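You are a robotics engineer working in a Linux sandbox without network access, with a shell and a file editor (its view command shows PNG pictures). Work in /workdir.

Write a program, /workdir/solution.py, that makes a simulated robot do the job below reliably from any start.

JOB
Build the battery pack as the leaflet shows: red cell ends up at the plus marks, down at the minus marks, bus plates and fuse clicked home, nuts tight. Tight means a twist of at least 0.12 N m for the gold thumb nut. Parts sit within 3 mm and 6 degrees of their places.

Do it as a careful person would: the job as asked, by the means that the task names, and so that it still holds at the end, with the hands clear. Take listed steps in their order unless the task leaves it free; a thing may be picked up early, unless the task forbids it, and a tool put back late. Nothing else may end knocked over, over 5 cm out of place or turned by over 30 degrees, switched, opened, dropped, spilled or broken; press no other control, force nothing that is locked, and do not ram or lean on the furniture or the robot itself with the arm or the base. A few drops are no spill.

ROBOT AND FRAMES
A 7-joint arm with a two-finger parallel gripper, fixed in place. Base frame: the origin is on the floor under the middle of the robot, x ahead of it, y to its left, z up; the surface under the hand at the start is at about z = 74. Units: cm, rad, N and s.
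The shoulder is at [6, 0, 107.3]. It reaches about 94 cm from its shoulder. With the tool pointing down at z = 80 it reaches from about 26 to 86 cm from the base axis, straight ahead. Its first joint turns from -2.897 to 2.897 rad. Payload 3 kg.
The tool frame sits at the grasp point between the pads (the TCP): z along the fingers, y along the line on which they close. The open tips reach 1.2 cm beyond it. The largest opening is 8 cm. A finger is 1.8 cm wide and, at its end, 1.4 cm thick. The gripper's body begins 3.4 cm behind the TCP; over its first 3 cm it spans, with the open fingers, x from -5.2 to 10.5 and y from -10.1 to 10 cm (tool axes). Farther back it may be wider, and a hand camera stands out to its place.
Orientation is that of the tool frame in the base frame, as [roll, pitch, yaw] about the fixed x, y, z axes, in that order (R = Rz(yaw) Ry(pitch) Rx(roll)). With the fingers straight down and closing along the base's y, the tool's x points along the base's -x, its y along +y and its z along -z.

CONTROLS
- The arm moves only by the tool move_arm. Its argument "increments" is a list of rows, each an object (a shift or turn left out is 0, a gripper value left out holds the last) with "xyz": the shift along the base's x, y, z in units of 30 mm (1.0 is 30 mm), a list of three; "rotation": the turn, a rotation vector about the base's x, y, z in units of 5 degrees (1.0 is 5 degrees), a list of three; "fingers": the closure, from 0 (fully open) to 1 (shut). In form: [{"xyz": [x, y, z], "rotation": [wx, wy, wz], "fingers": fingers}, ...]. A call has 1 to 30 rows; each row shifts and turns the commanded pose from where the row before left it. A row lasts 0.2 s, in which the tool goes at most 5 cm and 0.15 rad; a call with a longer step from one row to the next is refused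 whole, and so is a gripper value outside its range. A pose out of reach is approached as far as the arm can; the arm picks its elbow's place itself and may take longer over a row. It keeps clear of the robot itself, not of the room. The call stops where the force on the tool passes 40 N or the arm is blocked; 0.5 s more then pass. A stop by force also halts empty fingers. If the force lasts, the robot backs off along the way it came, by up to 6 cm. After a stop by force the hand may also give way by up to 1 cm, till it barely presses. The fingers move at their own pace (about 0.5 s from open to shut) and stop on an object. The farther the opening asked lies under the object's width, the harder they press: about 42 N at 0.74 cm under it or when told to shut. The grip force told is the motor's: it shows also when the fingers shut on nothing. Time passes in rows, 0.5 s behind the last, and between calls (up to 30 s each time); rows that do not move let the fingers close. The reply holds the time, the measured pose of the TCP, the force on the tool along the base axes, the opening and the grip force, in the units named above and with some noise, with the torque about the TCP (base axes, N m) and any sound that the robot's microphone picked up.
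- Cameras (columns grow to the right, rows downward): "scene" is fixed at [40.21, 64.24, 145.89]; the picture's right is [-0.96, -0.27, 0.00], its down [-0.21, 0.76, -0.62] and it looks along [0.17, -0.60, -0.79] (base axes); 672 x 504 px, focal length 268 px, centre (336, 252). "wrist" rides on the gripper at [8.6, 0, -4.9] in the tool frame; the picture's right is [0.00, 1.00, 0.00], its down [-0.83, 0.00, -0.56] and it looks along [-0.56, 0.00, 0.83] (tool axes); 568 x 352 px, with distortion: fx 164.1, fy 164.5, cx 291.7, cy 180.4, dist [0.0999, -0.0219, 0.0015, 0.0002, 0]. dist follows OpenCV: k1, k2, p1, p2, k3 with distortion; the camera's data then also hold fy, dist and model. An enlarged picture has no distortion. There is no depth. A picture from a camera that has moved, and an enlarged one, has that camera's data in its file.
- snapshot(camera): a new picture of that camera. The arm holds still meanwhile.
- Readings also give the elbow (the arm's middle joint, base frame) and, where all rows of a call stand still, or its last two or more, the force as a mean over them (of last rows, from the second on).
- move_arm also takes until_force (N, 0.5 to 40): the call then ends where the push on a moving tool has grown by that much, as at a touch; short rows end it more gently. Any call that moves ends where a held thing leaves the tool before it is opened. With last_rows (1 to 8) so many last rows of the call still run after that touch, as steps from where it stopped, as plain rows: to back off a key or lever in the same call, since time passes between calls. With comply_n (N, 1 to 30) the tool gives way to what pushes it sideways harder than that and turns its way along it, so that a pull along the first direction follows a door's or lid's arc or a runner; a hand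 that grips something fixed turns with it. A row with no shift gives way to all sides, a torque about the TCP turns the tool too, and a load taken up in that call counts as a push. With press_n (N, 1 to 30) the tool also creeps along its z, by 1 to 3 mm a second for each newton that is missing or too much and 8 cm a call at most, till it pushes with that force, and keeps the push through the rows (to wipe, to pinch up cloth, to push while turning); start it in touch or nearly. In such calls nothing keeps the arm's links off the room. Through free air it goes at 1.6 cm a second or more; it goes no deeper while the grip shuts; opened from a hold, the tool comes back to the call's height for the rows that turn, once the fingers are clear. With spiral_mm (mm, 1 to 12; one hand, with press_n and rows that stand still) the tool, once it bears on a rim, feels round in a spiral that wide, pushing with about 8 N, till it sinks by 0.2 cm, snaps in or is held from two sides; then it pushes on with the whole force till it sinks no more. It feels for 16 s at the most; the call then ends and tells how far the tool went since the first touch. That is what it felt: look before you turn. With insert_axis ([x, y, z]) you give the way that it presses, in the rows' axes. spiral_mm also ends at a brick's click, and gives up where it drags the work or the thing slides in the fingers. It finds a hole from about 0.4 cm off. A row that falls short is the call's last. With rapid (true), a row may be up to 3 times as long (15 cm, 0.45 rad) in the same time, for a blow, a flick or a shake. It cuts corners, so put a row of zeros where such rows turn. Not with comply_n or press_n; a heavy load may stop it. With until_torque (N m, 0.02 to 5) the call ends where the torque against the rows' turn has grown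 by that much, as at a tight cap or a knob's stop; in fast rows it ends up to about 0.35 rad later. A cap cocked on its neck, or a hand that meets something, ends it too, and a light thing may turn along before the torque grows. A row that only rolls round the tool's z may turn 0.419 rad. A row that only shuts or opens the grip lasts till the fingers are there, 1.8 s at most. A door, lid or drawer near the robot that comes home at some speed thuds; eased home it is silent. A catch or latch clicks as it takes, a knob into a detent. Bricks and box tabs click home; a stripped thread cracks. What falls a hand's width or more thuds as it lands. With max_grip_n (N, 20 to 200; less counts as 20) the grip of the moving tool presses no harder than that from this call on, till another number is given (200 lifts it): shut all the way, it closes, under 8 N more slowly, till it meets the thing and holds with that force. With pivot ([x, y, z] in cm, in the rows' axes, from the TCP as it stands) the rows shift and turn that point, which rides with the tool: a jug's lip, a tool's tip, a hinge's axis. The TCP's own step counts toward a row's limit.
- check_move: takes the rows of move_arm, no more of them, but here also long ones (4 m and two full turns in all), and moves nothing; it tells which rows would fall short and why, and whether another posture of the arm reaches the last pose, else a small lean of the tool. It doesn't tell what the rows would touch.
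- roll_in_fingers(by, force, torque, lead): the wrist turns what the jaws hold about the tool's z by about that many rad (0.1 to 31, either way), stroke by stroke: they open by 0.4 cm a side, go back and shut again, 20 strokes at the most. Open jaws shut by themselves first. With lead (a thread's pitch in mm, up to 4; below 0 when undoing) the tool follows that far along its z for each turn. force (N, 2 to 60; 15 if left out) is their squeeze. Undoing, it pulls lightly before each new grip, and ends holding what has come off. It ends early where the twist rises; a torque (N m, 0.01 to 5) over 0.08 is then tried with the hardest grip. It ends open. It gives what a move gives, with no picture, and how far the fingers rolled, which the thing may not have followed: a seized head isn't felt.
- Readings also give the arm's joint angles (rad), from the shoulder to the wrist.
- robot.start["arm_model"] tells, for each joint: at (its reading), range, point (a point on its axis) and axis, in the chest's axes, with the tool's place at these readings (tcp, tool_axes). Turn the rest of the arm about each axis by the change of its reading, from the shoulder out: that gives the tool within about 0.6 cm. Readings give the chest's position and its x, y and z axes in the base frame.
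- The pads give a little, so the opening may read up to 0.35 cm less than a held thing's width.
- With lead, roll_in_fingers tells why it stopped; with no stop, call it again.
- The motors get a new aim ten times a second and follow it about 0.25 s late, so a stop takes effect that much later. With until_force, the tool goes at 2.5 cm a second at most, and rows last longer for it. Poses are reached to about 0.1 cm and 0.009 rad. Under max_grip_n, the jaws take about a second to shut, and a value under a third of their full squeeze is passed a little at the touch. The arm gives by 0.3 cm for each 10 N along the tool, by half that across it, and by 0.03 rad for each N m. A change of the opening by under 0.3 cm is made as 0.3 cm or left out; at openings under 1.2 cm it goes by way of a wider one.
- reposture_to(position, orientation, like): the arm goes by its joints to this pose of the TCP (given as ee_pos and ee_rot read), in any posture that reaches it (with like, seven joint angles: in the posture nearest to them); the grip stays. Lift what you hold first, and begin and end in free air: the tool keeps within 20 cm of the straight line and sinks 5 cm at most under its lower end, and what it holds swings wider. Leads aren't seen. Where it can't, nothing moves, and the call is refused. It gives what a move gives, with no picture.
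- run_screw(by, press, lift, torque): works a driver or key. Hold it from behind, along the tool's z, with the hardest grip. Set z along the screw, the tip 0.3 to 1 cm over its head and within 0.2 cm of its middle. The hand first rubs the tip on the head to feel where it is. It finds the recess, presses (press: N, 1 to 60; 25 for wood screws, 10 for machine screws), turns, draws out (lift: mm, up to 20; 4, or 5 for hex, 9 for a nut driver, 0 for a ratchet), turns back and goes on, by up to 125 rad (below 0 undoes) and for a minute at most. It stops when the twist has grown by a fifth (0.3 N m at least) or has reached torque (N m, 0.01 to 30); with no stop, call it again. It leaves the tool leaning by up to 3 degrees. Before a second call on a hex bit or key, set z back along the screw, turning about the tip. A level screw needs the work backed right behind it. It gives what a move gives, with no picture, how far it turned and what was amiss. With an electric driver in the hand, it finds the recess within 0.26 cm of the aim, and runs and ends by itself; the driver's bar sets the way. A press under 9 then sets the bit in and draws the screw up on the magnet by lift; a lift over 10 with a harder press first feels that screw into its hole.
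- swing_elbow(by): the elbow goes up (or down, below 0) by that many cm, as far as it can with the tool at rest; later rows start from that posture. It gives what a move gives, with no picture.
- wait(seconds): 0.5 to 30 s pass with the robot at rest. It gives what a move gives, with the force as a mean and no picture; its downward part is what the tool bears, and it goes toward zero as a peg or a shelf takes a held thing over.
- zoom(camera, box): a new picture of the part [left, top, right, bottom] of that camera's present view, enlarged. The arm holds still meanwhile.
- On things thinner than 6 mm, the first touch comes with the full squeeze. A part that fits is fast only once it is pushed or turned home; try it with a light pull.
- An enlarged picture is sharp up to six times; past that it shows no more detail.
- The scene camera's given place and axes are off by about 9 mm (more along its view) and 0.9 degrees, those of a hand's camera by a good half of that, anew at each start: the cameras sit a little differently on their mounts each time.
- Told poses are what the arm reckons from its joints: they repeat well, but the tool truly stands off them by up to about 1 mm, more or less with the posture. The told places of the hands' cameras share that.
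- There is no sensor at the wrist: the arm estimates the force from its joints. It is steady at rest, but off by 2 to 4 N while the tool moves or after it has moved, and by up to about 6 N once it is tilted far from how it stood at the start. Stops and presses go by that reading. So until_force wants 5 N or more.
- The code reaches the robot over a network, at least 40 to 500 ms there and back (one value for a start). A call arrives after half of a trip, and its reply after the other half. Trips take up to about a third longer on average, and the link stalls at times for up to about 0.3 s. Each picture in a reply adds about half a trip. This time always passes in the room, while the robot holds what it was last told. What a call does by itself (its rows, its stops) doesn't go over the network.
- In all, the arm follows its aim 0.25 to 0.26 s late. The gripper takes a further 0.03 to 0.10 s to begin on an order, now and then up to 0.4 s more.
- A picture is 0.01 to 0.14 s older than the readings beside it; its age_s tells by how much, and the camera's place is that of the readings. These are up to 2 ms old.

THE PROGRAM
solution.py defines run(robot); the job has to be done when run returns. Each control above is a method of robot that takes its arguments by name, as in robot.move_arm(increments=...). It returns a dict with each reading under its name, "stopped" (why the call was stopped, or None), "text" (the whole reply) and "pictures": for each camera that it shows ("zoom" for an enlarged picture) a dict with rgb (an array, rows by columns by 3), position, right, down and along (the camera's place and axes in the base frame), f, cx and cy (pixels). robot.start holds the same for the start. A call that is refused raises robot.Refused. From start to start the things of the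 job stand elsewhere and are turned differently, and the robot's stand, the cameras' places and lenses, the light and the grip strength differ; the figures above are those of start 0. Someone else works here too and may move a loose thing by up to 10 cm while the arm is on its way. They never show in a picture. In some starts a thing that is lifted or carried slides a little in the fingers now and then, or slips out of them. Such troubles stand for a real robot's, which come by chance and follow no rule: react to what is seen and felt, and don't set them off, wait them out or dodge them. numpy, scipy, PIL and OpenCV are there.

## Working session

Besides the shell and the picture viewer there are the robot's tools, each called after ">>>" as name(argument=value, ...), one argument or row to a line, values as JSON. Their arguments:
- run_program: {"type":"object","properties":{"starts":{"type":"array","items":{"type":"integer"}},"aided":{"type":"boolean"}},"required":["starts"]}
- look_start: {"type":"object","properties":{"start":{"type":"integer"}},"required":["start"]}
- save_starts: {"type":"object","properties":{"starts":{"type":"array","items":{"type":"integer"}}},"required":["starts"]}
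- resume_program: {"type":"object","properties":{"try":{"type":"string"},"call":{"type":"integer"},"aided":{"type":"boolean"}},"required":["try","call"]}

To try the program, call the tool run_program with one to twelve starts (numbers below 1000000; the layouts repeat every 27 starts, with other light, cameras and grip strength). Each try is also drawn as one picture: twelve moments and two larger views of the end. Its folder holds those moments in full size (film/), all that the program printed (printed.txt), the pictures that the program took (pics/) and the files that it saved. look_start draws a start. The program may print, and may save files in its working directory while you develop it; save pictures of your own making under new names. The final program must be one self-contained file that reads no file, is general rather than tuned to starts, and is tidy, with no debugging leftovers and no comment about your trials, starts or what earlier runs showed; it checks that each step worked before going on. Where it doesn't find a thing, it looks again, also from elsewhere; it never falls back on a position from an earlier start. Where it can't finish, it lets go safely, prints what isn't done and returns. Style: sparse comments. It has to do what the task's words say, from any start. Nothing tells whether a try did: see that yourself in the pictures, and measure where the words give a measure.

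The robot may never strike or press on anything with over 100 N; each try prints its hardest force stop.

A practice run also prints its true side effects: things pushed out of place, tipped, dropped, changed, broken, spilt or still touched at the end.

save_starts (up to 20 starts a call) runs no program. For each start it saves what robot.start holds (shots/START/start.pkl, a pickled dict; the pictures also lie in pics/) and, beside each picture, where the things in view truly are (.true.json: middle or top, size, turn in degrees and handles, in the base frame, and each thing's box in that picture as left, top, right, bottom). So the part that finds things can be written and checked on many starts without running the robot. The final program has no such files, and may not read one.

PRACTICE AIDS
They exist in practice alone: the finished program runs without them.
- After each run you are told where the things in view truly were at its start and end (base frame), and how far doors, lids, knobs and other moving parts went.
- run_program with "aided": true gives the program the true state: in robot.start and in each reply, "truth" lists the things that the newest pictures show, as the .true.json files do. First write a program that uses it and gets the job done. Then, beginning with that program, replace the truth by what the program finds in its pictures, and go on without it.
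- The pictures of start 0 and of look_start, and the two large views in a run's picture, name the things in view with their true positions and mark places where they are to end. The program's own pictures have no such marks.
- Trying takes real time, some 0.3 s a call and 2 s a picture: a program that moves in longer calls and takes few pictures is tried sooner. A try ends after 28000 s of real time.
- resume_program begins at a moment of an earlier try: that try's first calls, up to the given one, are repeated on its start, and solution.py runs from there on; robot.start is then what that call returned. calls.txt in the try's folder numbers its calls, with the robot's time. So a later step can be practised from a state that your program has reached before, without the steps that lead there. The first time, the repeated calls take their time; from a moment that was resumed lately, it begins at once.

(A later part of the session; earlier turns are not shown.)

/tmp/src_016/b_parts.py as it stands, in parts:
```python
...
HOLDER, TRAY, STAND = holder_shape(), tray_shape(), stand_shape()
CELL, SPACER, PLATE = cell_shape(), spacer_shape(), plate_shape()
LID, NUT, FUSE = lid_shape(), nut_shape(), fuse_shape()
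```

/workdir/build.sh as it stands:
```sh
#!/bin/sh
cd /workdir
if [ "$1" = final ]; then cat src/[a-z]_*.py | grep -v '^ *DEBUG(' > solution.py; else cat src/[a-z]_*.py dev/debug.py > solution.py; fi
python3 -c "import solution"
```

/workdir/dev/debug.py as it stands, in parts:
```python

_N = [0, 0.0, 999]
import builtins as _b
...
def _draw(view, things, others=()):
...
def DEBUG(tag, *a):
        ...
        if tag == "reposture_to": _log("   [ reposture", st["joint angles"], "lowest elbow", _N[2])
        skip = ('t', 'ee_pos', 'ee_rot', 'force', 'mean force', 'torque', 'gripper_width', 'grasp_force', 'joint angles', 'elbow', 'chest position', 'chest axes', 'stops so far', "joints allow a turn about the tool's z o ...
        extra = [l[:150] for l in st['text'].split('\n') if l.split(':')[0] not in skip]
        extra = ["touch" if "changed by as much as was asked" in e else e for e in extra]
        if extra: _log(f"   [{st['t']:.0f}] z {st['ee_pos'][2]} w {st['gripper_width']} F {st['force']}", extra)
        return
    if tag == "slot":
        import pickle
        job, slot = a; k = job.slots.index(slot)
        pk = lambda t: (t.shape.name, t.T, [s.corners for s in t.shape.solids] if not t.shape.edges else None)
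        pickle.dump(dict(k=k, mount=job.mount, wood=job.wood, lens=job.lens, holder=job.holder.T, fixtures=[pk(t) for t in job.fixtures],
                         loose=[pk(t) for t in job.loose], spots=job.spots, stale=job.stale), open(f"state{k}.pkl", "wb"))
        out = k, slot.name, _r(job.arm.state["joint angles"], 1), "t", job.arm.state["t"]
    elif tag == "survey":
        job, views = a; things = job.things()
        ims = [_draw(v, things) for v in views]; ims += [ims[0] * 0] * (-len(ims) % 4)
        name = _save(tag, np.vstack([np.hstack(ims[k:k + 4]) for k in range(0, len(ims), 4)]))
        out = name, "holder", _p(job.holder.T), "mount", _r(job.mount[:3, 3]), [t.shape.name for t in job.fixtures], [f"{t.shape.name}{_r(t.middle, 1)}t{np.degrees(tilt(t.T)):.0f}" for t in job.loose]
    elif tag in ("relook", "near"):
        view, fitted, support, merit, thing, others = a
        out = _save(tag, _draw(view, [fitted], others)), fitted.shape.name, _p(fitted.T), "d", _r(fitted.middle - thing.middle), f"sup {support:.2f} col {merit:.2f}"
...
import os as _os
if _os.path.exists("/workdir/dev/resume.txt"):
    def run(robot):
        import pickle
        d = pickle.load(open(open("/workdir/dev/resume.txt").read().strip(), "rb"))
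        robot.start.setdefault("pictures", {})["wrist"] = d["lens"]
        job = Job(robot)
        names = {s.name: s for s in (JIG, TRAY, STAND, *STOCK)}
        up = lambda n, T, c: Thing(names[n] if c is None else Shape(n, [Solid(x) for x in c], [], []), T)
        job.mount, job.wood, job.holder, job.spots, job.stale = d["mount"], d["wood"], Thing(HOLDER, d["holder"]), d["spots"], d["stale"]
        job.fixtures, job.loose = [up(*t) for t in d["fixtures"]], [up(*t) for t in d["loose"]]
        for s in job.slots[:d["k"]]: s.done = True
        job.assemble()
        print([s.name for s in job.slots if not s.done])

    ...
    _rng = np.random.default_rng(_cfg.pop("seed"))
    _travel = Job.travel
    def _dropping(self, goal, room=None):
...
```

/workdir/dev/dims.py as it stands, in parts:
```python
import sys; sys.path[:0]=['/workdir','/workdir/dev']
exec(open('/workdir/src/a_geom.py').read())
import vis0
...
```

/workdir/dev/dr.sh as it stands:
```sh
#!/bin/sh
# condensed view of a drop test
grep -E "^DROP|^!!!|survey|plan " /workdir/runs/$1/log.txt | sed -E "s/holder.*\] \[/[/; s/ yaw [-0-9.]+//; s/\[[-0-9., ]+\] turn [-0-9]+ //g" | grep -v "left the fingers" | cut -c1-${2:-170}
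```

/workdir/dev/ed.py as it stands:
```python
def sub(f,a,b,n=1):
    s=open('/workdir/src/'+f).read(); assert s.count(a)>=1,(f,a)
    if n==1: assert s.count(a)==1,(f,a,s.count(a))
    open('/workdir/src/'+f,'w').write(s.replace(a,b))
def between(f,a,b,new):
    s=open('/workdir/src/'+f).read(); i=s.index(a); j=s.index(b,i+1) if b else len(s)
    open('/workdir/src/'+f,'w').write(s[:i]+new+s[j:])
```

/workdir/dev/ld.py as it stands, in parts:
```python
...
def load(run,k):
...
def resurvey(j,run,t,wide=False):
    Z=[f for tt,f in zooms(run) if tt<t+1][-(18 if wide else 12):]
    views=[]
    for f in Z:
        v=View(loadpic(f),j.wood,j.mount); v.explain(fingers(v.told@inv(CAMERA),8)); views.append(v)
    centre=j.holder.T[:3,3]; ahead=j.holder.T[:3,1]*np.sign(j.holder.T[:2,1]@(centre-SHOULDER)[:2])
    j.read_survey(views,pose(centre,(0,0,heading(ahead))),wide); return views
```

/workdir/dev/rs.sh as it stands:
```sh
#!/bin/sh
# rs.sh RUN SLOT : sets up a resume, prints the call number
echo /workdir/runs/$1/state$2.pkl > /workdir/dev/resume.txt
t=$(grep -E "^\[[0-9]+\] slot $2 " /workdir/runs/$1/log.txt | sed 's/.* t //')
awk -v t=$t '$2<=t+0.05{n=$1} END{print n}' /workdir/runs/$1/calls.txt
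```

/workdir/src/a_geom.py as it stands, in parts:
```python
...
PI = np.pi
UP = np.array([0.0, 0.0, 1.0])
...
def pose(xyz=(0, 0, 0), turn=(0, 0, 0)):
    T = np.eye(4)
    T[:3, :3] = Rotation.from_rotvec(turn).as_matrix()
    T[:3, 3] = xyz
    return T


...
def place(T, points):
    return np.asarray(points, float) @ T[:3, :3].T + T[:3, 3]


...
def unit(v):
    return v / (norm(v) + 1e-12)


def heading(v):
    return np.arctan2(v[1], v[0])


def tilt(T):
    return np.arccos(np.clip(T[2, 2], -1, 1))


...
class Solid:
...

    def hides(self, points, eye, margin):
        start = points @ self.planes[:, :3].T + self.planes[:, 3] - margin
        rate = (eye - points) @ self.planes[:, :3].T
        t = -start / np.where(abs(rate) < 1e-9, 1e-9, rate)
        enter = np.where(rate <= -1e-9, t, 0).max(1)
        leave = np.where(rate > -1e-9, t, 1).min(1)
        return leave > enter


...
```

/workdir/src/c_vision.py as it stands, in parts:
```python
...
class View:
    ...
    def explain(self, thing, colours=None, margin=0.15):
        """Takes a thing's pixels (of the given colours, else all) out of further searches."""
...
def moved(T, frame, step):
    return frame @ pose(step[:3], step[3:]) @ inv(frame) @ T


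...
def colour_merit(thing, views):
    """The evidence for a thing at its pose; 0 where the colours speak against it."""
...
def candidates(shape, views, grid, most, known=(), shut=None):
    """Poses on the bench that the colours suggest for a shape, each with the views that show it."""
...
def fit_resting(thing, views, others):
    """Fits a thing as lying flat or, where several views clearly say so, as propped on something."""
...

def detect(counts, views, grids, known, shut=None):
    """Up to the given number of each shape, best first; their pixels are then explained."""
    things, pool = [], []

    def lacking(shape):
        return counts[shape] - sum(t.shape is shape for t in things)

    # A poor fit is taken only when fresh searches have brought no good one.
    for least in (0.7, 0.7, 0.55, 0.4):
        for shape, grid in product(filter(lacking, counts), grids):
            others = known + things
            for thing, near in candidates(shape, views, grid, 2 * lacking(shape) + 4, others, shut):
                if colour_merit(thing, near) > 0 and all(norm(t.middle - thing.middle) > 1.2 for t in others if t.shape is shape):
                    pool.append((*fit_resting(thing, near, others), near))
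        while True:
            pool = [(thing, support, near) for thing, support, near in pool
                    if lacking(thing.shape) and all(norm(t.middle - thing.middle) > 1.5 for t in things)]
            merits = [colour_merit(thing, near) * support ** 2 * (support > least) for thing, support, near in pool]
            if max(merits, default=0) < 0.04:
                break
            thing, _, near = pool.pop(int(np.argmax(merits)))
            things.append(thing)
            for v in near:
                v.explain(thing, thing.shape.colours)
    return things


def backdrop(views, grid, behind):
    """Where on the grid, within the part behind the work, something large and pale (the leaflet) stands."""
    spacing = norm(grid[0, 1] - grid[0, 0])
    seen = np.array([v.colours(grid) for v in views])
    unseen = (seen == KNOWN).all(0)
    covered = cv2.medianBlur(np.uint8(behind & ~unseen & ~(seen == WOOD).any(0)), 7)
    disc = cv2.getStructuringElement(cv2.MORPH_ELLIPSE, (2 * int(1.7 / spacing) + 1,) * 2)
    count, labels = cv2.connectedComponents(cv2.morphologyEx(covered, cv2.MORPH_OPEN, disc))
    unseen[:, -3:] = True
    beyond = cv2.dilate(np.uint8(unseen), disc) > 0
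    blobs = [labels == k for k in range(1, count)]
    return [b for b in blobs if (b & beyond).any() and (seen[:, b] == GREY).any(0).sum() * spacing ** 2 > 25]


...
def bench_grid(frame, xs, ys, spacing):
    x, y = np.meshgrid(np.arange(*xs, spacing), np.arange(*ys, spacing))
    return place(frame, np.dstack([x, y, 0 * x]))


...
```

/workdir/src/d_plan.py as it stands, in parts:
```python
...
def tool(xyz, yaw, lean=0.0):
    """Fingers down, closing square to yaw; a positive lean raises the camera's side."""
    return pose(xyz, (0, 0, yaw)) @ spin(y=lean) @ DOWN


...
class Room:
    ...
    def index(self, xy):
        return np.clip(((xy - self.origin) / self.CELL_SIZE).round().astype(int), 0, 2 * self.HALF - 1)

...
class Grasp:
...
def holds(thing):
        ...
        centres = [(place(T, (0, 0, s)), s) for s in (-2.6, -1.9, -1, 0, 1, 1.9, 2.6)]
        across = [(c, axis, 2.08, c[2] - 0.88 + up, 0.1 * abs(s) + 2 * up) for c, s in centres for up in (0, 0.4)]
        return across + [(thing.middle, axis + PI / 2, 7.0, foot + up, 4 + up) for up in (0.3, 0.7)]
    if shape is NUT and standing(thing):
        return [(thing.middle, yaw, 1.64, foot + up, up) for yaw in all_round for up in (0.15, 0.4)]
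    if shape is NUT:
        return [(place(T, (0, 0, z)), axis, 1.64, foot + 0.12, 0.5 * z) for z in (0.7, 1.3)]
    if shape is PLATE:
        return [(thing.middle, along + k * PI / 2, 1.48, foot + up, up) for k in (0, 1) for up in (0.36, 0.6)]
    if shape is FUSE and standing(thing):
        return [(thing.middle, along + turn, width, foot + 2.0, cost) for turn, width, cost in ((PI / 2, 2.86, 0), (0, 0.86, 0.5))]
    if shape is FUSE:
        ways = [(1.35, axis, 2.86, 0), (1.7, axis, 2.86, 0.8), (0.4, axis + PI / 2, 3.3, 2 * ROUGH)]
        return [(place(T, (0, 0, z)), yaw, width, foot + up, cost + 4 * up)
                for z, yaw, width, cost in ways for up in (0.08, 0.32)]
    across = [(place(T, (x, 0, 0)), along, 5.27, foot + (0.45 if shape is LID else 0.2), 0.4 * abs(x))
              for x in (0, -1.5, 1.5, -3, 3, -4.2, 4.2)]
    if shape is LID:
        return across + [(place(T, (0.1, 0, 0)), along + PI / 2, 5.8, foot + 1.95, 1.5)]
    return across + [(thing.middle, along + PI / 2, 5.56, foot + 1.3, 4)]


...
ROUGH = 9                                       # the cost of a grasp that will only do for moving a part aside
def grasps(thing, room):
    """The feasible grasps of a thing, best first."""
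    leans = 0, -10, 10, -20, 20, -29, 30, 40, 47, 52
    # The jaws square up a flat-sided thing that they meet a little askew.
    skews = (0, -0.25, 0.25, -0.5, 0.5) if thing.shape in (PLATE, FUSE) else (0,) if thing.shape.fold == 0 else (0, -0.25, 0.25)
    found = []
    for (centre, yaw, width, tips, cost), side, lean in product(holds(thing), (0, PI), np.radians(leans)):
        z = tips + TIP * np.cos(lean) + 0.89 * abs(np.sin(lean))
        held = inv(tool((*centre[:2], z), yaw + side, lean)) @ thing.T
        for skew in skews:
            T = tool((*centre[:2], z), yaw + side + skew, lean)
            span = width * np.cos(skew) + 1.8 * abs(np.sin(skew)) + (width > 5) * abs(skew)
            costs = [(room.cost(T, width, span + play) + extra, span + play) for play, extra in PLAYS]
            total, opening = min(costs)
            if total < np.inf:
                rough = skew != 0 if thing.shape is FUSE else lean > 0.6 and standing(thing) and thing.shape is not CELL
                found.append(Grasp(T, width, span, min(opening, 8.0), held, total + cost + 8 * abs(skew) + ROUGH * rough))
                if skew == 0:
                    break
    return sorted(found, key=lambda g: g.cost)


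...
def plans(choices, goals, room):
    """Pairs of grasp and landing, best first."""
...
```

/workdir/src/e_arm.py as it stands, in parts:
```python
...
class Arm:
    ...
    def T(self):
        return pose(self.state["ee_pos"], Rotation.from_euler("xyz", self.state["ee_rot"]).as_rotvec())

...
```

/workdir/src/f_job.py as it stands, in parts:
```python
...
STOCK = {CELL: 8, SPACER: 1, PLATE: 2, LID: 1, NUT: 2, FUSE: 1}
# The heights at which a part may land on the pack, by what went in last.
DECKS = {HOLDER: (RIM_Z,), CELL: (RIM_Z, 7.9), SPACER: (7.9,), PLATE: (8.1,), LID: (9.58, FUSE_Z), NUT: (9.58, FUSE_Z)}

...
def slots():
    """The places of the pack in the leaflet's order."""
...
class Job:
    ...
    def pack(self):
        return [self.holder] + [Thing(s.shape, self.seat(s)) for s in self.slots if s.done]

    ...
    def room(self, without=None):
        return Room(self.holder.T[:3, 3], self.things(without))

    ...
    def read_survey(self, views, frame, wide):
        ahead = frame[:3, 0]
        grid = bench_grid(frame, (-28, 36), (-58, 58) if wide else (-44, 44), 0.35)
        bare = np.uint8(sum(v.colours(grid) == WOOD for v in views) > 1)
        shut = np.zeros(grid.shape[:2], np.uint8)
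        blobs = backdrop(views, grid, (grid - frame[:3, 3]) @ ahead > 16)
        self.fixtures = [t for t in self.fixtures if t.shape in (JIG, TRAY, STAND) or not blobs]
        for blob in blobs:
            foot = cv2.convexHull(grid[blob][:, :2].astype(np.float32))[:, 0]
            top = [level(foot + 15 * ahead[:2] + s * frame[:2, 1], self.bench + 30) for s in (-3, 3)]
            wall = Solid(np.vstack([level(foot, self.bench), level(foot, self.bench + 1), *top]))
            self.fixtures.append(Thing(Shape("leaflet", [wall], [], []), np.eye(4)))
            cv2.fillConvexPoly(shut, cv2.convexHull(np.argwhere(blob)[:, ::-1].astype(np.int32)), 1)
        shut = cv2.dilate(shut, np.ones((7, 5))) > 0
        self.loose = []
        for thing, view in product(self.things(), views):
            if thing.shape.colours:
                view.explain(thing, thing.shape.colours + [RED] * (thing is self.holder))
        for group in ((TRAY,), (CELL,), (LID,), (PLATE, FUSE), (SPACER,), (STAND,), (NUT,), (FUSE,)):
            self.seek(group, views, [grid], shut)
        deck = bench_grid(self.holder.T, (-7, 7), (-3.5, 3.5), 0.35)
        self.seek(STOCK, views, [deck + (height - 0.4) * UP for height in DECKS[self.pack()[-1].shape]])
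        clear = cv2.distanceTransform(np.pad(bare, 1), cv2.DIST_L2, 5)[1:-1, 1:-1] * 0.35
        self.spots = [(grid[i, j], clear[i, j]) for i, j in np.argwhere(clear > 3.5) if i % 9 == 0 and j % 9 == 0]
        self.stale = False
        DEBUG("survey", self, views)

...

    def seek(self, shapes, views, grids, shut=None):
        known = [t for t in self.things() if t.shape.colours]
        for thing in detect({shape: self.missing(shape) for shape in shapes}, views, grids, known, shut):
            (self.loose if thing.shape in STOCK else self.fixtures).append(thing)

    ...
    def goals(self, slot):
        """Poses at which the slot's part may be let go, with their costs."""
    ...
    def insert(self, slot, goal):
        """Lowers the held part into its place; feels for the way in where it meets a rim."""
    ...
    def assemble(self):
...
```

View /tmp/m.png

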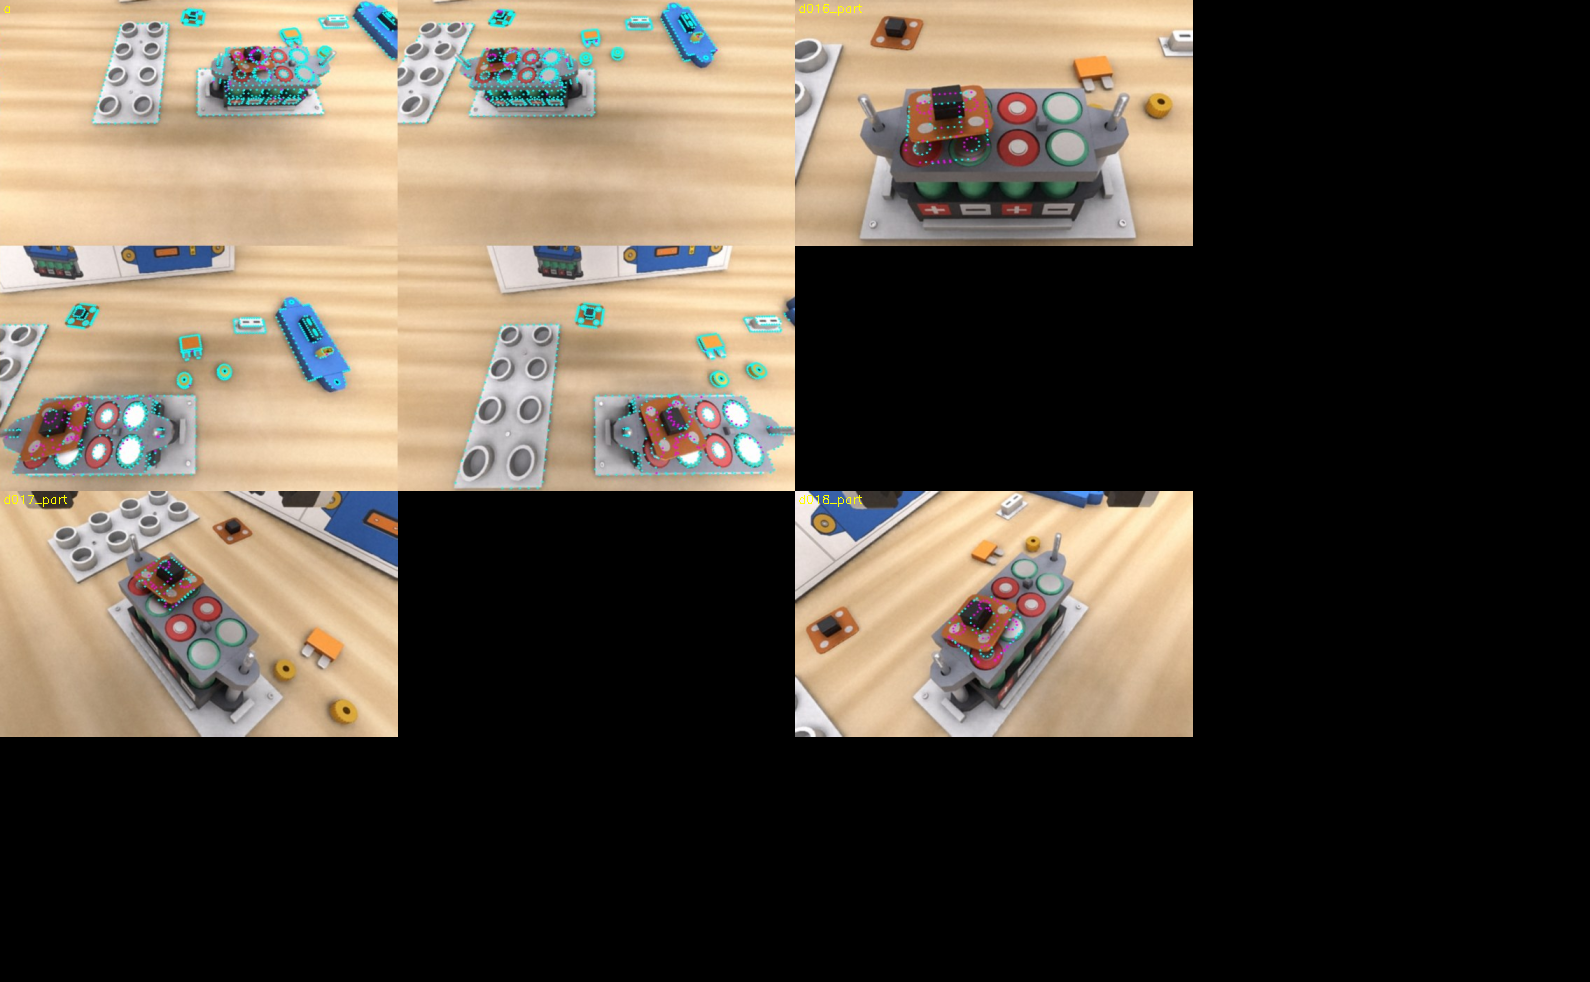

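```bash
cd /workdir && python3 - <<'E'
import sys; sys.path.insert(0,'/workdir/dev')
from ed import *
sub('a_geom.py','''    def hides(self, points, eye, margin):''','''    def contains(self, point):
        return (self.planes @ np.r_[point, 1]).max() < 0

    def hides(self, points, eye, margin):''')
between('c_vision.py','def detect(','def backdrop(','''def clashes(thing, others):
    """Whether a thing would lie within another."""
    return any(norm(t.middle - thing.middle) < 1.2 and t.shape is thing.shape
               or any(s.contains(place(inv(t.T), thing.middle)) for s in t.shape.solids) for t in others)


def detect(counts, views, grids, known):
    """Up to the given number of each shape on the grids (points, mask), best first; their pixels are then explained."""
    things, pool = [], []

    def lacking(shape):
        return counts[shape] - sum(t.shape is shape for t in things)

    # A poor fit is taken only when fresh searches have brought no good one.
    for least in (0.7, 0.7, 0.55, 0.4):
        for shape, (grid, shut) in product(filter(lacking, counts), grids):
            others = known + things
            for thing, near in candidates(shape, views, grid, 2 * lacking(shape) + 4, others, shut):
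                if colour_merit(thing, near) > 0 and not clashes(thing, others):
                    pool.append((*fit_resting(thing, near, others), near))
        while True:
            pool = [(thing, support, near) for thing, support, near in pool
                    if lacking(thing.shape) and all(norm(t.middle - thing.middle) > 1.5 for t in things)]
            merits = [colour_merit(thing, near) * support ** 2 * (support > least) for thing, support, near in pool]
            if max(merits, default=0) < 0.04:
                break
            thing, _, near = pool.pop(int(np.argmax(merits)))
            things.append(thing)
            for v in near:
                v.explain(thing, thing.shape.colours)
    return things


''')
between('f_job.py','''        for group in ((TRAY,), (CELL,)''','''        clear = cv2.distance''','''        deck = bench_grid(self.holder.T, (-7, 7), (-3.5, 3.5), 0.35)
        decks = [(deck + (height - 0.4) * UP, None) for height in DECKS[self.pack()[-1].shape]]
        for group in ((TRAY,), (CELL,), (LID,), (PLATE, FUSE), (SPACER,), (STAND,), (NUT,), (FUSE,)):
            self.seek(group, views, [(grid, shut)] + decks * (group[0] in STOCK))
''')
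sub('f_job.py','def seek(self, shapes, views, grids, shut=None):','def seek(self, shapes, views, grids):')
sub('f_job.py','views, grids, known, shut):','views, grids, known):')
sub('f_job.py','SPACER: (7.9,),','SPACER: (7.9, 8.45),')
E
./build.sh; cat > dev/t_one.py <<'E'
import sys; sys.path.insert(0,'/workdir/dev')
from ld import *
print=S._b.print
run,k,t,name=sys.argv[1],int(sys.argv[2]),float(sys.argv[3]),sys.argv[4]
orig=S.fit_resting
def fr(thing,near,others):
    f,s=orig(thing,near,others)
    if name in thing.shape.name: print('   ',loc(thing),len(near),round(colour_merit(thing,near),2),'->',loc(f),round(s,2),round(colour_merit(f,near),2))
    return f,s
S.fit_resting=fr
j=load(run,k)
loc=lambda t:f"{place(inv(j.holder.T),t.T[:3,3]).round(2).tolist()} yaw {np.degrees(heading(t.T[:2,0])):.0f} tilt {np.degrees(tilt(t.T)):.0f}"
t0=time.time(); views=resurvey(j,run,t,len(sys.argv)>5); print(time.time()-t0)
for th in j.loose:
    if name in th.shape.name:
        g=grasps(th,j.room(th)); print(loc(th),len(g),g and round(g[0].cost,1), len(plans(g,j.goals(j.slots[k]),j.room(th))))
ims=[S._draw(v,j.things()) for v in views]; ims+=[ims[0]*0]*(-len(ims)%4)
cv2.imwrite('/tmp/s.png',np.vstack([np.hstack(ims[k:k+4]) for k in range(0,len(ims),4)]))
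E
python3 dev/t_one.py 023_start55 9 648 plate
```

```text
    [-9.66, 15.88, 0.0] yaw -9 tilt 0 7 3.1 -> [-9.66, 15.9, 0.0] yaw -9 tilt 0 0.98 3.08
    [0.81, 0.46, 7.9] yaw -13 tilt 0 5 0.79 -> [0.79, 0.51, 7.9] yaw -9 tilt 0 0.61 0.0
    [-2.41, 0.68, 8.45] yaw 5 tilt 0 5 0.96 -> [-2.41, 0.53, 8.46] yaw 12 tilt 17 0.95 1.64
18.93872618675232
[-9.66, 15.9, 0.0] yaw -9 tilt 0 42 0.5 0
[-2.41, 0.53, 8.46] yaw 12 tilt 17 55 1.5 0
```

```bash
cd /workdir && python3 - <<'E'
import sys; sys.path.insert(0,'/workdir/dev')
from ed import *
sub('d_plan.py','''        return [(thing.middle, along + k * PI / 2, 1.48, foot + up, up) for k in (0, 1) for up in (0.36, 0.6)]''',
'''        flange = T[2, 3] + 0.9 * np.sin(tilt(T))
        return [(thing.middle, along + k * PI / 2, 1.48, flange + up, up) for k in (0, 1) for up in (0.36, 0.6)]''')
between('d_plan.py','''    across = [(place(T, (x, 0, 0)), along, 5.27''','PLAYS = ','''    across = [(place(T, (x, 0, 0.6)), along, 5.27, foot + (x * T[2, 0] + 6.2 * abs(T[2, 0])) + (0.45 if shape is LID else 0.2), 0.4 * abs(x))
              for x in (0, -1.5, 1.5, -3, 3, -4.2, 4.2)]
XX''')
between('d_plan.py','''    across = [(place(T, (x, 0, 0.6)), along, 5.27''','PLAYS = ','''    up = (0.45 if shape is LID else 0.2) - 2.6 * abs(T[2, 1])
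    across = [(place(T, (x, 0, 0.6)), along, 5.27, T[2, 3] + x * T[2, 0] + up, 0.4 * abs(x))
              for x in (0, -1.5, 1.5, -3, 3, -4.2, 4.2)]
    if shape is LID:
        return across + [(place(T, (0.1, 0, 2.5)), along + PI / 2, 5.8, T[2, 3] + 1.95, 1.5)]
    return across + [(thing.middle, along + PI / 2, 5.56, T[2, 3] + 1.3, 4)]


def squared(held, middle):
    """How a tilted thing will sit once the jaws have shut on it, and how far they turn it."""
    z = held[:3, 2]
    turn = np.cross(z, unit(z * ((0, 1, 0) if abs(z[1]) > 0.7 else (1, 0, 1))))
    return moved(held, pose(place(held, middle)), np.r_[0, 0, 0, turn]), norm(turn)


''')
sub('d_plan.py','''        held = inv(tool((*centre[:2], z), yaw + side, lean)) @ thing.T
''','''        held, turn = squared(inv(tool((*centre[:2], z), yaw + side, lean)) @ thing.T, thing.shape.middle)
''')
sub('d_plan.py','''            span = width * np.cos(skew) + 1.8 * abs(np.sin(skew)) + (width > 5) * abs(skew)
''','''            span = width * np.cos(skew) + 1.8 * abs(np.sin(skew)) + (width > 5) * abs(skew) + turn
''')
sub('d_plan.py','''                found.append(Grasp(T, width, span, min(opening, 8.0), held, total + cost + 8 * abs(skew) + ROUGH * rough))
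''','''                total += cost + 8 * (abs(skew) + turn) + ROUGH * rough
                found.append(Grasp(T, width, span, min(opening, 8.0), held, total))
''')
E
./build.sh; python3 dev/t_one.py 023_start55 9 648 plate | tail -2; dev/rs.sh 022_start55 8
```

```text
[-9.66, 15.9, 0.0] yaw -9 tilt 0 42 0.5 0
[-2.41, 0.53, 8.46] yaw 12 tilt 17 78 1.5 16
296
```

>>> resume_program(
  try="022_start55",
  call=296,
)

```text
start 55: the program ran to its end; ended at 2046 s after 1132 calls; force stops 1, the hardest at 43 N; side effects: none; picture: runs/024_start55/film.png
truly, at the start (base frame, cm): lithium cell middle [49.0, 35.4, 77.5], turned -12.0 degrees; lithium cell middle [58.3, 23.7, 77.9], turned 90.0 degrees; lithium cell middle [58.3, 28.5, 77.9], turned 90.0 degrees; lithium cell middle [53.5, 23.7, 77.9], turned 90.0 degrees; lithium cell middle [58.3, 39.8, 77.5], turned 49.0 degrees; lithium cell middle [60.4, 17.0, 77.5], turned 157.0 degrees; lithium cell middle [63.1, 28.5, 77.9], turned 90.0 degrees; lithium cell middle [67.9, 23.7, 77.9], turned 90.0 degrees; grey cell spacer middle [40.3, -3.5, 75.0], turned 19.0 degrees; blue pack lid middle [67.1, -18.7, 75.7], turned -169.0 degrees; copper bus plate middle [71.9, 16.8, 74.6], turned -99.0 degrees; copper bus plate middle [64.9, 9.6, 74.6], turned -106.0 degrees; gold thumb nut middle [62.6, -5.9, 74.6], turned -175.0 degrees; orange fuse middle [66.1, -1.3, 74.4], turned 99.0 degrees
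truly, at the end (base frame, cm): lithium cell middle [57.3, 5.8, 78.4], turned -28.0 degrees; lithium cell middle [57.2, 3.3, 78.4], turned 131.0 degrees; lithium cell middle [57.3, 8.3, 78.4], turned 120.0 degrees; lithium cell middle [57.3, 10.8, 78.4], turned 36.0 degrees; lithium cell middle [54.8, 3.3, 78.4], turned 99.0 degrees; grey cell spacer middle [56.0, 7.1, 81.6], turned 90.0 degrees; blue pack lid middle [64.4, 4.7, 75.5], turned -73.0 degrees; copper bus plate middle [56.0, 4.6, 82.5], turned -90.0 degrees; copper bus plate middle [56.0, 9.6, 82.5], turned -179.0 degrees; gold thumb nut middle [61.2, -0.7, 74.6], turned -27.0 degrees; gold thumb nut middle [62.6, -5.9, 74.6], turned -175.0 degrees; orange fuse middle [65.5, -1.4, 74.4], turned 98.0 degrees; cell holder middle [56.0, 7.1, 79.4], turned -90.0 degrees; battery pack leaflet middle [88.4, 12.7, 87.3], turned -83.0 degrees
[444] spacer: the part left the fingers
[580] bus plate 1: the part left the fingers
[763] bus plate 2: the part left the fingers
[885] lid: the part left the fingers
[1023] lid: no lid in sight
[1187] lid: no lid in sight
[1330] lid: no lid in sight
[1502] lid: the lid is no longer where it was seen
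[1640] lid: no lid in sight
[1785] lid: no lid in sight
[1949] lid: the lid is no longer where it was seen
[2044] lid: the lid is no longer where it was seen
[2046] ['lid', 'nut 1', 'nut 2', 'fuse']
```

```bash
cd /workdir && sed -i 's#| cut -c1#| python3 /workdir/dev/dr.py $1 | cut -c1#' dev/dr.sh && cat > dev/dr.py <<'E'
import sys,re
old=[]
for l in sys.stdin:
    l=l.rstrip()
    if ' survey ' in l:
        it=[(n,[float(x) for x in p.split(',')],t) for n,p,t in re.findall(r"'([a-z ]+)\[([^\]]*)\]t(\d+)'",l)]
        new=[f"{n}{p}t{t}" for n,p,t in it if not any(n==m and sum(abs(a-b) for a,b in zip(p,q))<1 for m,q,_ in old)]
        print(l.split(' [')[0],len(it),'things; new:',*(new if old else new[-8:])); old=it
    else: print(l)
E
dev/dr.sh 024_start55 260
```

```text
[433] plan cost 0.7/1.6 w 5.27 open 6.6 lean 10 -> lean 10
DROP spacer [4.6, -5.3, 13.4]
[506] survey d007 7 things; new: lid[66.9, -18.9, 75.7]t0 bus plate[64.8, 9.4, 74.6]t0 bus plate[71.8, 16.6, 74.6]t0 fuse[66.0, -1.4, 74.4]t90 spacer[46.1, 0.3, 74.9]t0 nut[62.5, -6.0, 74.6]t0 nut[61.5, -0.6, 74.6]t0
[529] plan cost 0.4/1.3 w 5.27 open 6.6 lean 10 -> lean 10
[571] plan cost 1.1/1.8 w 1.48 open 2.8 lean -0 -> lean -0
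DROP bus plate [-2.4, 0.1, 11.3]
[688] survey d021 6 things; new: bus plate[57.6, 9.4, 82.7]t18
[712] plan cost 1.3/1.8 w 1.48 open 2.8 lean 10 -> lean -8
[754] plan cost 0.5/1.1 w 1.48 open 2.8 lean -0 -> lean -0
DROP bus plate [-8.2, 14.2, 11.4]
[822] survey d033 5 things; new:
[841] plan cost 0.5/1.1 w 1.48 open 2.8 lean -0 -> lean -0
[875] plan cost 0.0/0.7 w 5.27 open 6.6 lean -0 -> lean -0
DROP lid [0.1, -0.0, 13.6]
[949] survey d045 2 things; new:
[1023] survey d046 2 things; new:
!!! lid: no lid in sight
[1104] survey d047 2 things; new:
[1187] survey d048 2 things; new:
!!! lid: no lid in sight
[1252] survey d049 2 things; new:
[1330] survey d050 2 things; new:
!!! lid: no lid in sight
[1394] survey d051 2 things; new:
[1468] survey d052 3 things; new: lid[60.5, 8.3, 75.7]t0
!!! lid: the lid is no longer where it was seen
[1560] survey d054 2 things; new:
[1640] survey d055 2 things; new:
!!! lid: no lid in sight
[1710] survey d056 2 things; new:
[1785] survey d057 2 things; new:
!!! lid: no lid in sight
[1846] survey d058 2 things; new:
[1921] survey d059 4 things; new: lid[60.4, 7.8, 75.7]t0 fuse[65.5, -1.5, 74.4]t90
!!! lid: the lid is no longer where it was seen
[2013] survey d061 3 things; new:
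!!! lid: the lid is no longer where it was seen
!!! ['lid', 'nut 1', 'nut 2', 'fuse']
```

```bash
cd /workdir && grep -B3 -A3 -E "stopped|force" runs/024_start55/log.txt | grep -v TIGHT | cut -c1-230 | head -30; python3 -c "
import cv2, numpy as np
im=cv2.imread('runs/024_start55/d045_survey.jpg'); h,w=im.shape[0]//3,im.shape[1]//4
t=[im[r*h:(r+1)*h,c*w:(c+1)*w] for r,c in ((1,1),(2,0),(2,1),(2,2))]
cv2.imwrite('/tmp/m.png',np.vstack([np.hstack(t[:2]),np.hstack(t[2:])]))"
```

```text
[609] pressed home 0.71
[617] pack d [0.01, 0.0, 0.0] -0.01 sup 0.93
[617] part d017 [-0.01, -0.14, 0.56] sup 0.67 tilt 0.8 True
   [632] z 84.7 w 0.0 F [0.0, 1.1, -3.1] ['stopped in row 7: the force on the tool passed its limit at 43 N (the readings are from after the stop); the commanded pose is now the measured one']
[632] pressed home 0.41
[640] pack d [-0.02, 0.05, 0.0] -0.1 sup 0.92
[640] part d018 [0.05, 0.02, -0.04] sup 0.45 tilt 5.3 False
```

View /tmp/m.png

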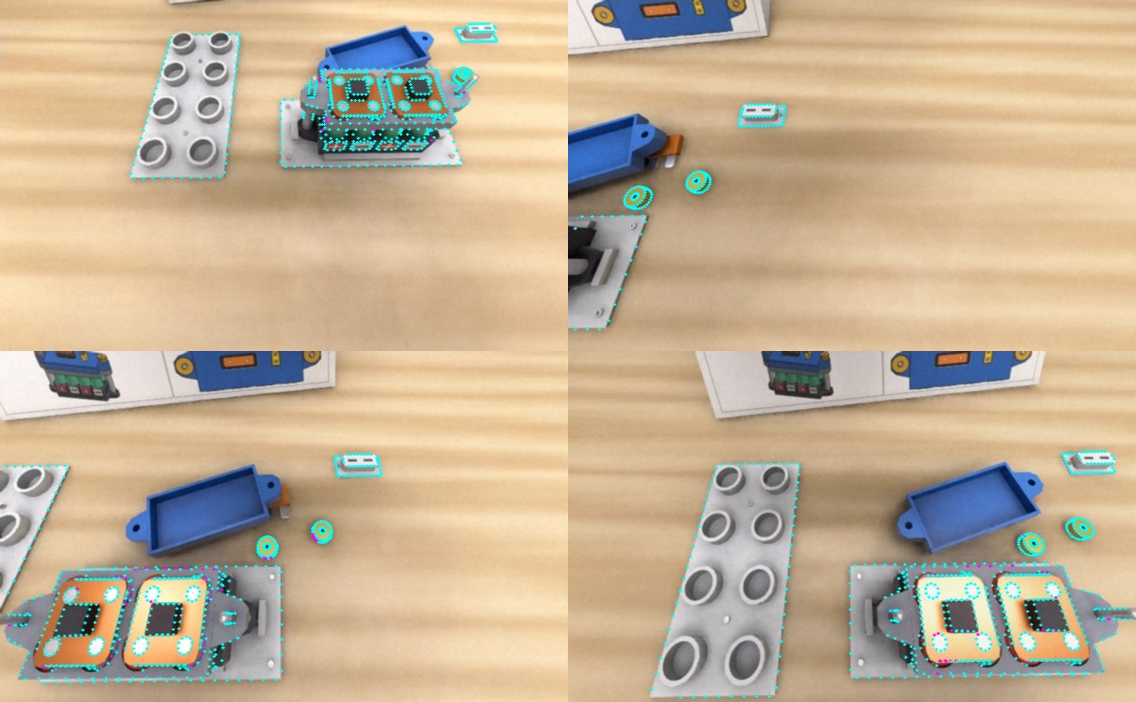

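```bash
cd /workdir && echo '{"seed":2,"nut":4,"fuse":2}' > dev/drop.txt; dev/rs.sh 022_start54 12
```

```text
439
```

>>> resume_program(
  try="022_start54",
  call=439,
)

```text
start 54: the program ran to its end; ended at 1751 s after 620 calls; force stops 0; side effects: none; picture: runs/025_start54/film.png
truly, at the start (base frame, cm): lithium cell middle [42.9, 27.5, 77.5], turned -176.0 degrees; lithium cell middle [58.3, 28.7, 77.9], turned 90.0 degrees; lithium cell middle [58.3, 33.5, 77.9], turned 90.0 degrees; lithium cell middle [53.5, 28.7, 77.9], turned 90.0 degrees; lithium cell middle [82.4, 29.7, 77.5], turned 132.0 degrees; lithium cell middle [63.1, 28.7, 77.9], turned 90.0 degrees; lithium cell middle [63.1, 33.5, 77.9], turned 90.0 degrees; lithium cell middle [67.9, 28.7, 77.9], turned 90.0 degrees; grey cell spacer middle [41.5, -5.9, 75.0], turned 172.0 degrees; blue pack lid middle [66.7, -11.7, 75.7], turned -36.0 degrees; copper bus plate middle [66.4, 19.2, 74.6], turned -126.0 degrees; copper bus plate middle [67.3, 12.0, 74.6], turned -83.0 degrees; gold thumb nut middle [63.3, -1.9, 74.6], turned -164.0 degrees; gold thumb nut middle [73.1, 12.5, 74.6], turned 178.0 degrees; orange fuse middle [65.1, 5.0, 74.4], turned -124.0 degrees; cell holder middle [56.0, 12.0, 79.4], turned -90.0 degrees
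truly, at the end (base frame, cm): lithium cell middle [54.7, 10.8, 78.4], turned 147.0 degrees; lithium cell middle [54.8, 15.7, 78.4], turned 55.0 degrees; lithium cell middle [54.7, 8.2, 78.4], turned 104.0 degrees; lithium cell middle [54.7, 13.3, 78.4], turned 74.0 degrees; grey cell spacer middle [56.0, 12.0, 81.6], turned -91.0 degrees; blue pack lid middle [56.0, 12.0, 83.5], turned -91.0 degrees; gold thumb nut middle [56.1, 18.2, 84.1], turned -144.0 degrees; gold thumb nut middle [55.9, 5.8, 84.1], turned -74.0 degrees; orange fuse middle [56.0, 13.1, 85.3], turned -91.0 degrees; cell holder middle [56.0, 12.0, 79.4], turned -91.0 degrees; battery pack leaflet middle [87.6, 2.1, 87.3], turned -96.0 degrees
[639] nut 1: the part left the fingers
[729] nut 1: the part left the fingers
[843] nut 1: the part left the fingers
[934] nut 1: the part left the fingers
[1543] fuse: the part left the fingers
[1612] fuse: the part left the fingers
[1751] []
```

```bash
cd /workdir && dev/dr.sh 025_start54 200
```

```text
[629] plan cost 0.2/0.8 w 1.64 open 2.9 lean -0 -> lean -0
DROP nut [-2.4, 12.4, 13.3]
[701] survey d007 3 things; new: fuse[65.0, 5.0, 74.4]t90 nut[73.1, 12.6, 74.6]t0 nut[63.2, -1.9, 74.6]t0
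[719] plan cost 0.2/0.8 w 1.64 open 2.9 lean -0 -> lean -0
DROP nut [-3.2, 10.9, 13.2]
[811] survey d014 3 things; new: nut[71.5, 13.4, 74.6]t0
[833] plan cost 0.2/0.8 w 1.64 open 2.9 lean -0 -> lean -0
DROP nut [-6.2, 0.1, 13.3]
[906] survey d021 3 things; new: nut[76.7, 17.0, 74.8]t92
[923] plan cost 0.2/0.8 w 1.64 open 2.9 lean -0 -> lean -0
DROP nut [13.3, 7.2, 13.3]
[999] survey d028 3 things; new:
[1016] plan cost 0.2/0.8 w 1.64 open 2.9 lean -0 -> lean -0
[1214] plan cost 0.7/5.8 w 1.64 open 2.9 lean -10 -> lean -10
[1282] survey d039 2 things; new: nut[62.6, -19.0, 74.9]t90
[1296] plan cost 1.9/3.9 w 1.64 open 2.9 lean 47 -> lean -43
[1533] plan cost 2.1/5.9 w 2.86 open 4.2 lean -0 -> lean -0
DROP fuse [19.0, 0.9, 11.5]
[1591] survey d048 1 things; new: fuse[56.9, -6.1, 74.4]t90
[1601] plan cost 0.6/4.0 w 2.86 open 4.2 lean 10 -> lean 10
DROP fuse [27.9, -4.8, 11.7]
[1678] survey d052 1 things; new: fuse[52.1, -13.1, 74.4]t90
[1689] plan cost 1.9/4.8 w 2.86 open 4.2 lean 30 -> lean -60
!!! []
```

```bash
cd /workdir && python3 - <<'E'
s=open('dev/debug.py').read()
s=s.replace('''        job.assemble()
        print([s.name''','''        if _os.path.exists("/workdir/dev/drop.txt"): _STOP[0] = eval(open("/workdir/dev/drop.txt").read()).get("stop", 99)
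        with suppress(StopIteration): job.assemble()
        print([s.name''')
s=s.replace('''_N = [0, 0.0, 999]''','''_N = [0, 0.0, 999]; _STOP = [99]''')
s=s.replace('''job, slot = a; k = job.slots.index(slot)
''','''job, slot = a; k = job.slots.index(slot)
        if k >= _STOP[0]: raise StopIteration
        if slot.done: return
        for n in _EACH: _cfg[n] = 1
''')
s=s.replace('''_STOP = [99]''','''_STOP = [99]; _EACH = []''')
s=s.replace('''    _travel = Job.travel''','''    _EACH += _cfg.get("each", [])
    _travel = Job.travel''')
s=s.replace("print([s.name for s in job.slots if not s.done])","print([s.name for s in job.slots[:_STOP[0]] if not s.done])")
open('dev/debug.py','w').write(s)
E
./build.sh; echo '{"seed":3,"each":["cell"],"stop":8}' > dev/drop.txt; dev/rs.sh 022_start57 0
```

```text
54
```

>>> resume_program(
  try="022_start57",
  call=54,
)

```text
start 57: the program ran to its end; ended at 1433 s after 877 calls; force stops 0; side effects: none; picture: runs/026_start57/film.png
truly, at the start (base frame, cm): lithium cell middle [14.1, 54.3, 77.5], turned 97.0 degrees; lithium cell middle [32.6, 41.4, 77.5], turned 122.0 degrees; lithium cell middle [24.6, 64.9, 77.9], turned 135.0 degrees; lithium cell middle [24.6, 58.1, 77.9], turned 135.0 degrees; lithium cell middle [13.3, 69.0, 77.5], turned 101.0 degrees; lithium cell middle [31.4, 64.9, 77.9], turned 135.0 degrees; lithium cell middle [28.0, 68.3, 77.9], turned 135.0 degrees; lithium cell middle [34.8, 68.3, 77.9], turned 135.0 degrees; grey cell spacer middle [39.1, 18.7, 75.0], turned -119.0 degrees; blue pack lid middle [56.9, 36.2, 75.7], turned -32.0 degrees; copper bus plate middle [39.0, 63.1, 74.6], turned 43.0 degrees; copper bus plate middle [44.2, 58.3, 74.6],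 turned -75.0 degrees; gold thumb nut middle [46.3, 50.9, 74.6], turned 129.0 degrees; orange fuse middle [56.6, 48.1, 74.4], turned -125.0 degrees
truly, at the end (base frame, cm): lithium cell middle [38.3, 46.3, 78.4], turned 39.0 degrees; lithium cell middle [40.0, 48.1, 78.4], turned 81.0 degrees; lithium cell middle [41.8, 46.3, 78.4], turned -108.0 degrees; lithium cell middle [40.0, 44.5, 78.4], turned 49.0 degrees; lithium cell middle [34.7, 49.9, 78.4], turned 40.0 degrees; lithium cell middle [36.5, 51.6, 78.4], turned -168.0 degrees; lithium cell middle [36.5, 48.1, 78.4], turned 124.0 degrees; lithium cell middle [38.3, 49.9, 78.4], turned 180.0 degrees; grey cell spacer middle [39.1, 18.7, 75.0], turned -119.0 degrees; blue pack lid middle [56.9, 36.2, 75.7], turned -32.0 degrees; copper bus plate middle [39.0, 63.1, 74.6], turned 43.0 degrees; copper bus plate middle [44.2, 58.3, 74.6], turned -75.0 degrees; gold thumb nut middle [46.3, 50.9, 74.6], turned 129.0 degrees; gold thumb nut middle [51.0, 53.1, 74.6], turned 61.0 degrees; orange fuse middle [56.6, 48.1, 74.4], turned -125.0 degrees; cell holder middle [38.3, 48.1, 79.4], turned -45.0 degrees
[108] red-up cell at (-3.75, 1.25): the part left the fingers
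[264] red-up cell at (-3.75, -1.25): the part left the fingers
[417] red-up cell at (1.25, 1.25): the part left the fingers
[605] red-up cell at (1.25, -1.25): the part left the fingers
[786] red-down cell at (-1.25, 1.25): the part left the fingers
[941] red-down cell at (-1.25, -1.25): the part left the fingers
[1088] red-down cell at (3.75, 1.25): the part left the fingers
[1278] red-down cell at (3.75, -1.25): the part left the fingers
[1433] []
```

```bash
cd /workdir && dev/dr.sh 026_start57 200 | grep -v plan
```

```text
DROP cell [0.1, -7.1, 16.2]
[172] survey d007 15 things; new: cell[14.1, 54.2, 77.5]t0 lid[57.0, 36.0, 75.7]t0 bus plate[39.1, 62.9, 74.6]t0 bus plate[44.2, 58.2, 74.6]t0 fuse[56.7, 48.0, 74.5]t90 spacer[39.1, 18.6, 75.0]t0 nut[
DROP cell [-18.0, -9.6, 17.4]
[329] survey d019 14 things; new: cell[11.9, 58.7, 75.1]t90
DROP cell [-11.7, -18.6, 10.4]
[469] survey d028 13 things; new: cell[16.5, 43.6, 75.1]t90
DROP cell [-7.0, -10.8, 13.0]
[661] survey d042 12 things; new: cell[25.0, 26.3, 75.1]t90
DROP cell [-16.1, -2.3, 17.4]
[851] survey d059 11 things; new: cell[29.5, 62.9, 75.5]t90
DROP cell [-8.7, 0.9, 18.2]
[1006] survey d071 10 things; new: cell[25.3, 49.1, 75.1]t90 cell[29.0, 63.8, 76.1]t98
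DROP cell [-3.4, -13.4, 15.0]
[1139] survey d080 9 things; new: cell[27.6, 34.4, 75.1]t90
DROP cell [-16.5, -1.2, 12.5]
[1329] survey d094 8 things; new: cell[36.8, 56.9, 75.1]t90
!!! []
```

```bash
cd /workdir && rm -f dev/drop.txt dev/resume.txt && ./build.sh && sed -n 1,40p dev/mc.py && (timeout 550 python3 dev/mc.py 0 25 > /tmp/a.txt 2>&1 & timeout 550 python3 dev/mc.py 25 50 > /tmp/b.txt 2>&1; wait); cat /tmp/a.txt /tmp/b.txt | cut -c1-200 | tail -20
```

```text
import glob
from ld import *
runs=sorted(p.split('/')[-2] for p in glob.glob('/workdir/runs/01[789]*/state14.pkl'))
def clear(j,t):
    room=Room(j.holder.T[:3,3],j.things(t)); P=np.vstack([place(t.T,skin(s,0.5)) for s in t.shape.solids]); P[:,2]=j.bench+0.05
    u=place(inv(j.holder.T),t.middle)[1]
    return room.grade(P)>=2 and -20<u<21
for seed in range(int(sys.argv[1]),int(sys.argv[2])):
    rg=np.random.default_rng(seed); run=runs[seed%len(runs)]
    k=int(rg.choice([0,2,5,7,8,9,10,11,12,13,14])); j=load(run,k); sh=j.slots[k].shape
    t=[t for t in j.loose if t.shape is sh and (sh is not CELL or faces(t,j.seat(j.slots[k])))]
    if not t: continue
    t=t[0]; old=t.T.copy(); drop=rg.random()<0.5
    for _ in range(200):
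        if drop:
            c=old[:3,3]+(j.holder.T[:3,3]-old[:3,3])*rg.random()+rg.normal(0,5,3); c[2]=j.bench
            t.T=pose(c,(0,0,rg.uniform(0,7)))@sh.rests[-1 if sh is CELL else rg.integers(len(sh.rests))]
        else:
            a=rg.uniform(0,7); t.T=old.copy(); t.T[:2,3]+=rg.uniform(6,10)*np.array([np.cos(a),np.sin(a)])
            if sh is CELL: t.T[2,3]=j.bench+3.5
        if clear(j,t): break
    desc=f"{seed} {run} k{k} {'drop' if drop else 'move'} {sh.name}{place(inv(j.holder.T),t.middle)[:2].round(1)} z{t.T[2,2]:.0f} r{apart(t.T,shift(*SHOULDER)):.0f}"
    j.slots=j.slots[:k+1]
    r=play(j,False); _b=S._b; _b.print(desc,r[0],r[1],r[2],flush=True)
30 017_start29 k2 drop cell[-25.8  15.2] z0 r71 ok 1 []
31 017_start30 k10 drop bus plate[-0.7  9.9] z1 r68 ok 0 []
32 017_start6 k13 move nut[ 24.6 -10.7] z1 r57 ok 1 []
33 017_start8 k13 move nut[17.6 20.5] z1 r86 ok 0 []
34 018_start11 k0 move cell[-39.2   0.9] z1 r76 ok 1 []
35 018_start12 k2 drop cell[-4.4  8. ] z0 r68 ok 1 []
36 018_start40 k8 drop spacer[ 20.6 -15.7] z1 r48 ok 0 []
37 018_start7 k2 move cell[-33.8  18.1] z1 r82 ok 1 []
38 019_start33 k5 drop cell[-11.5  -4.7] z0 r66 ok 1 []
39 019_start35 k14 move fuse[17.8 17.6] z0 r83 ok 1 ['fuse[17, 18]z0 20.0/24.5 L20>[22, -9]z0']
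40 019_start36 k10 move bus plate[-5.5 18.5] z1 r78 ok 0 []
41 019_start62 k11 move lid[25.1 -2.7] z1 r65 ok 0 []
42 017_start10 k0 drop cell[-27.1   5.9] z0 r75 ok 1 []
43 017_start13 k9 drop bus plate[-5.2  7. ] z1 r70 ok 0 []
44 017_start29 k11 drop lid[-10.6 -15.2] z1 r37 ok 0 []
45 017_start30 k14 move fuse[5.2 8.9] z0 r66 ok 2 ['fuse[6, 9]z0 4.5/10.5 L52>[32, -5]z0']
46 017_start6 k9 drop bus plate[-1.8  8.7] z1 r77 ok 0 []
47 017_start8 k2 move cell[-28.7   6.3] z1 r80 ok 1 []
48 018_start11 k2 move cell[-26.8  -6.1] z1 r62 ok 1 []
49 018_start12 k0 move cell[-36.1   1.4] z1 r78 ok 1 []
```

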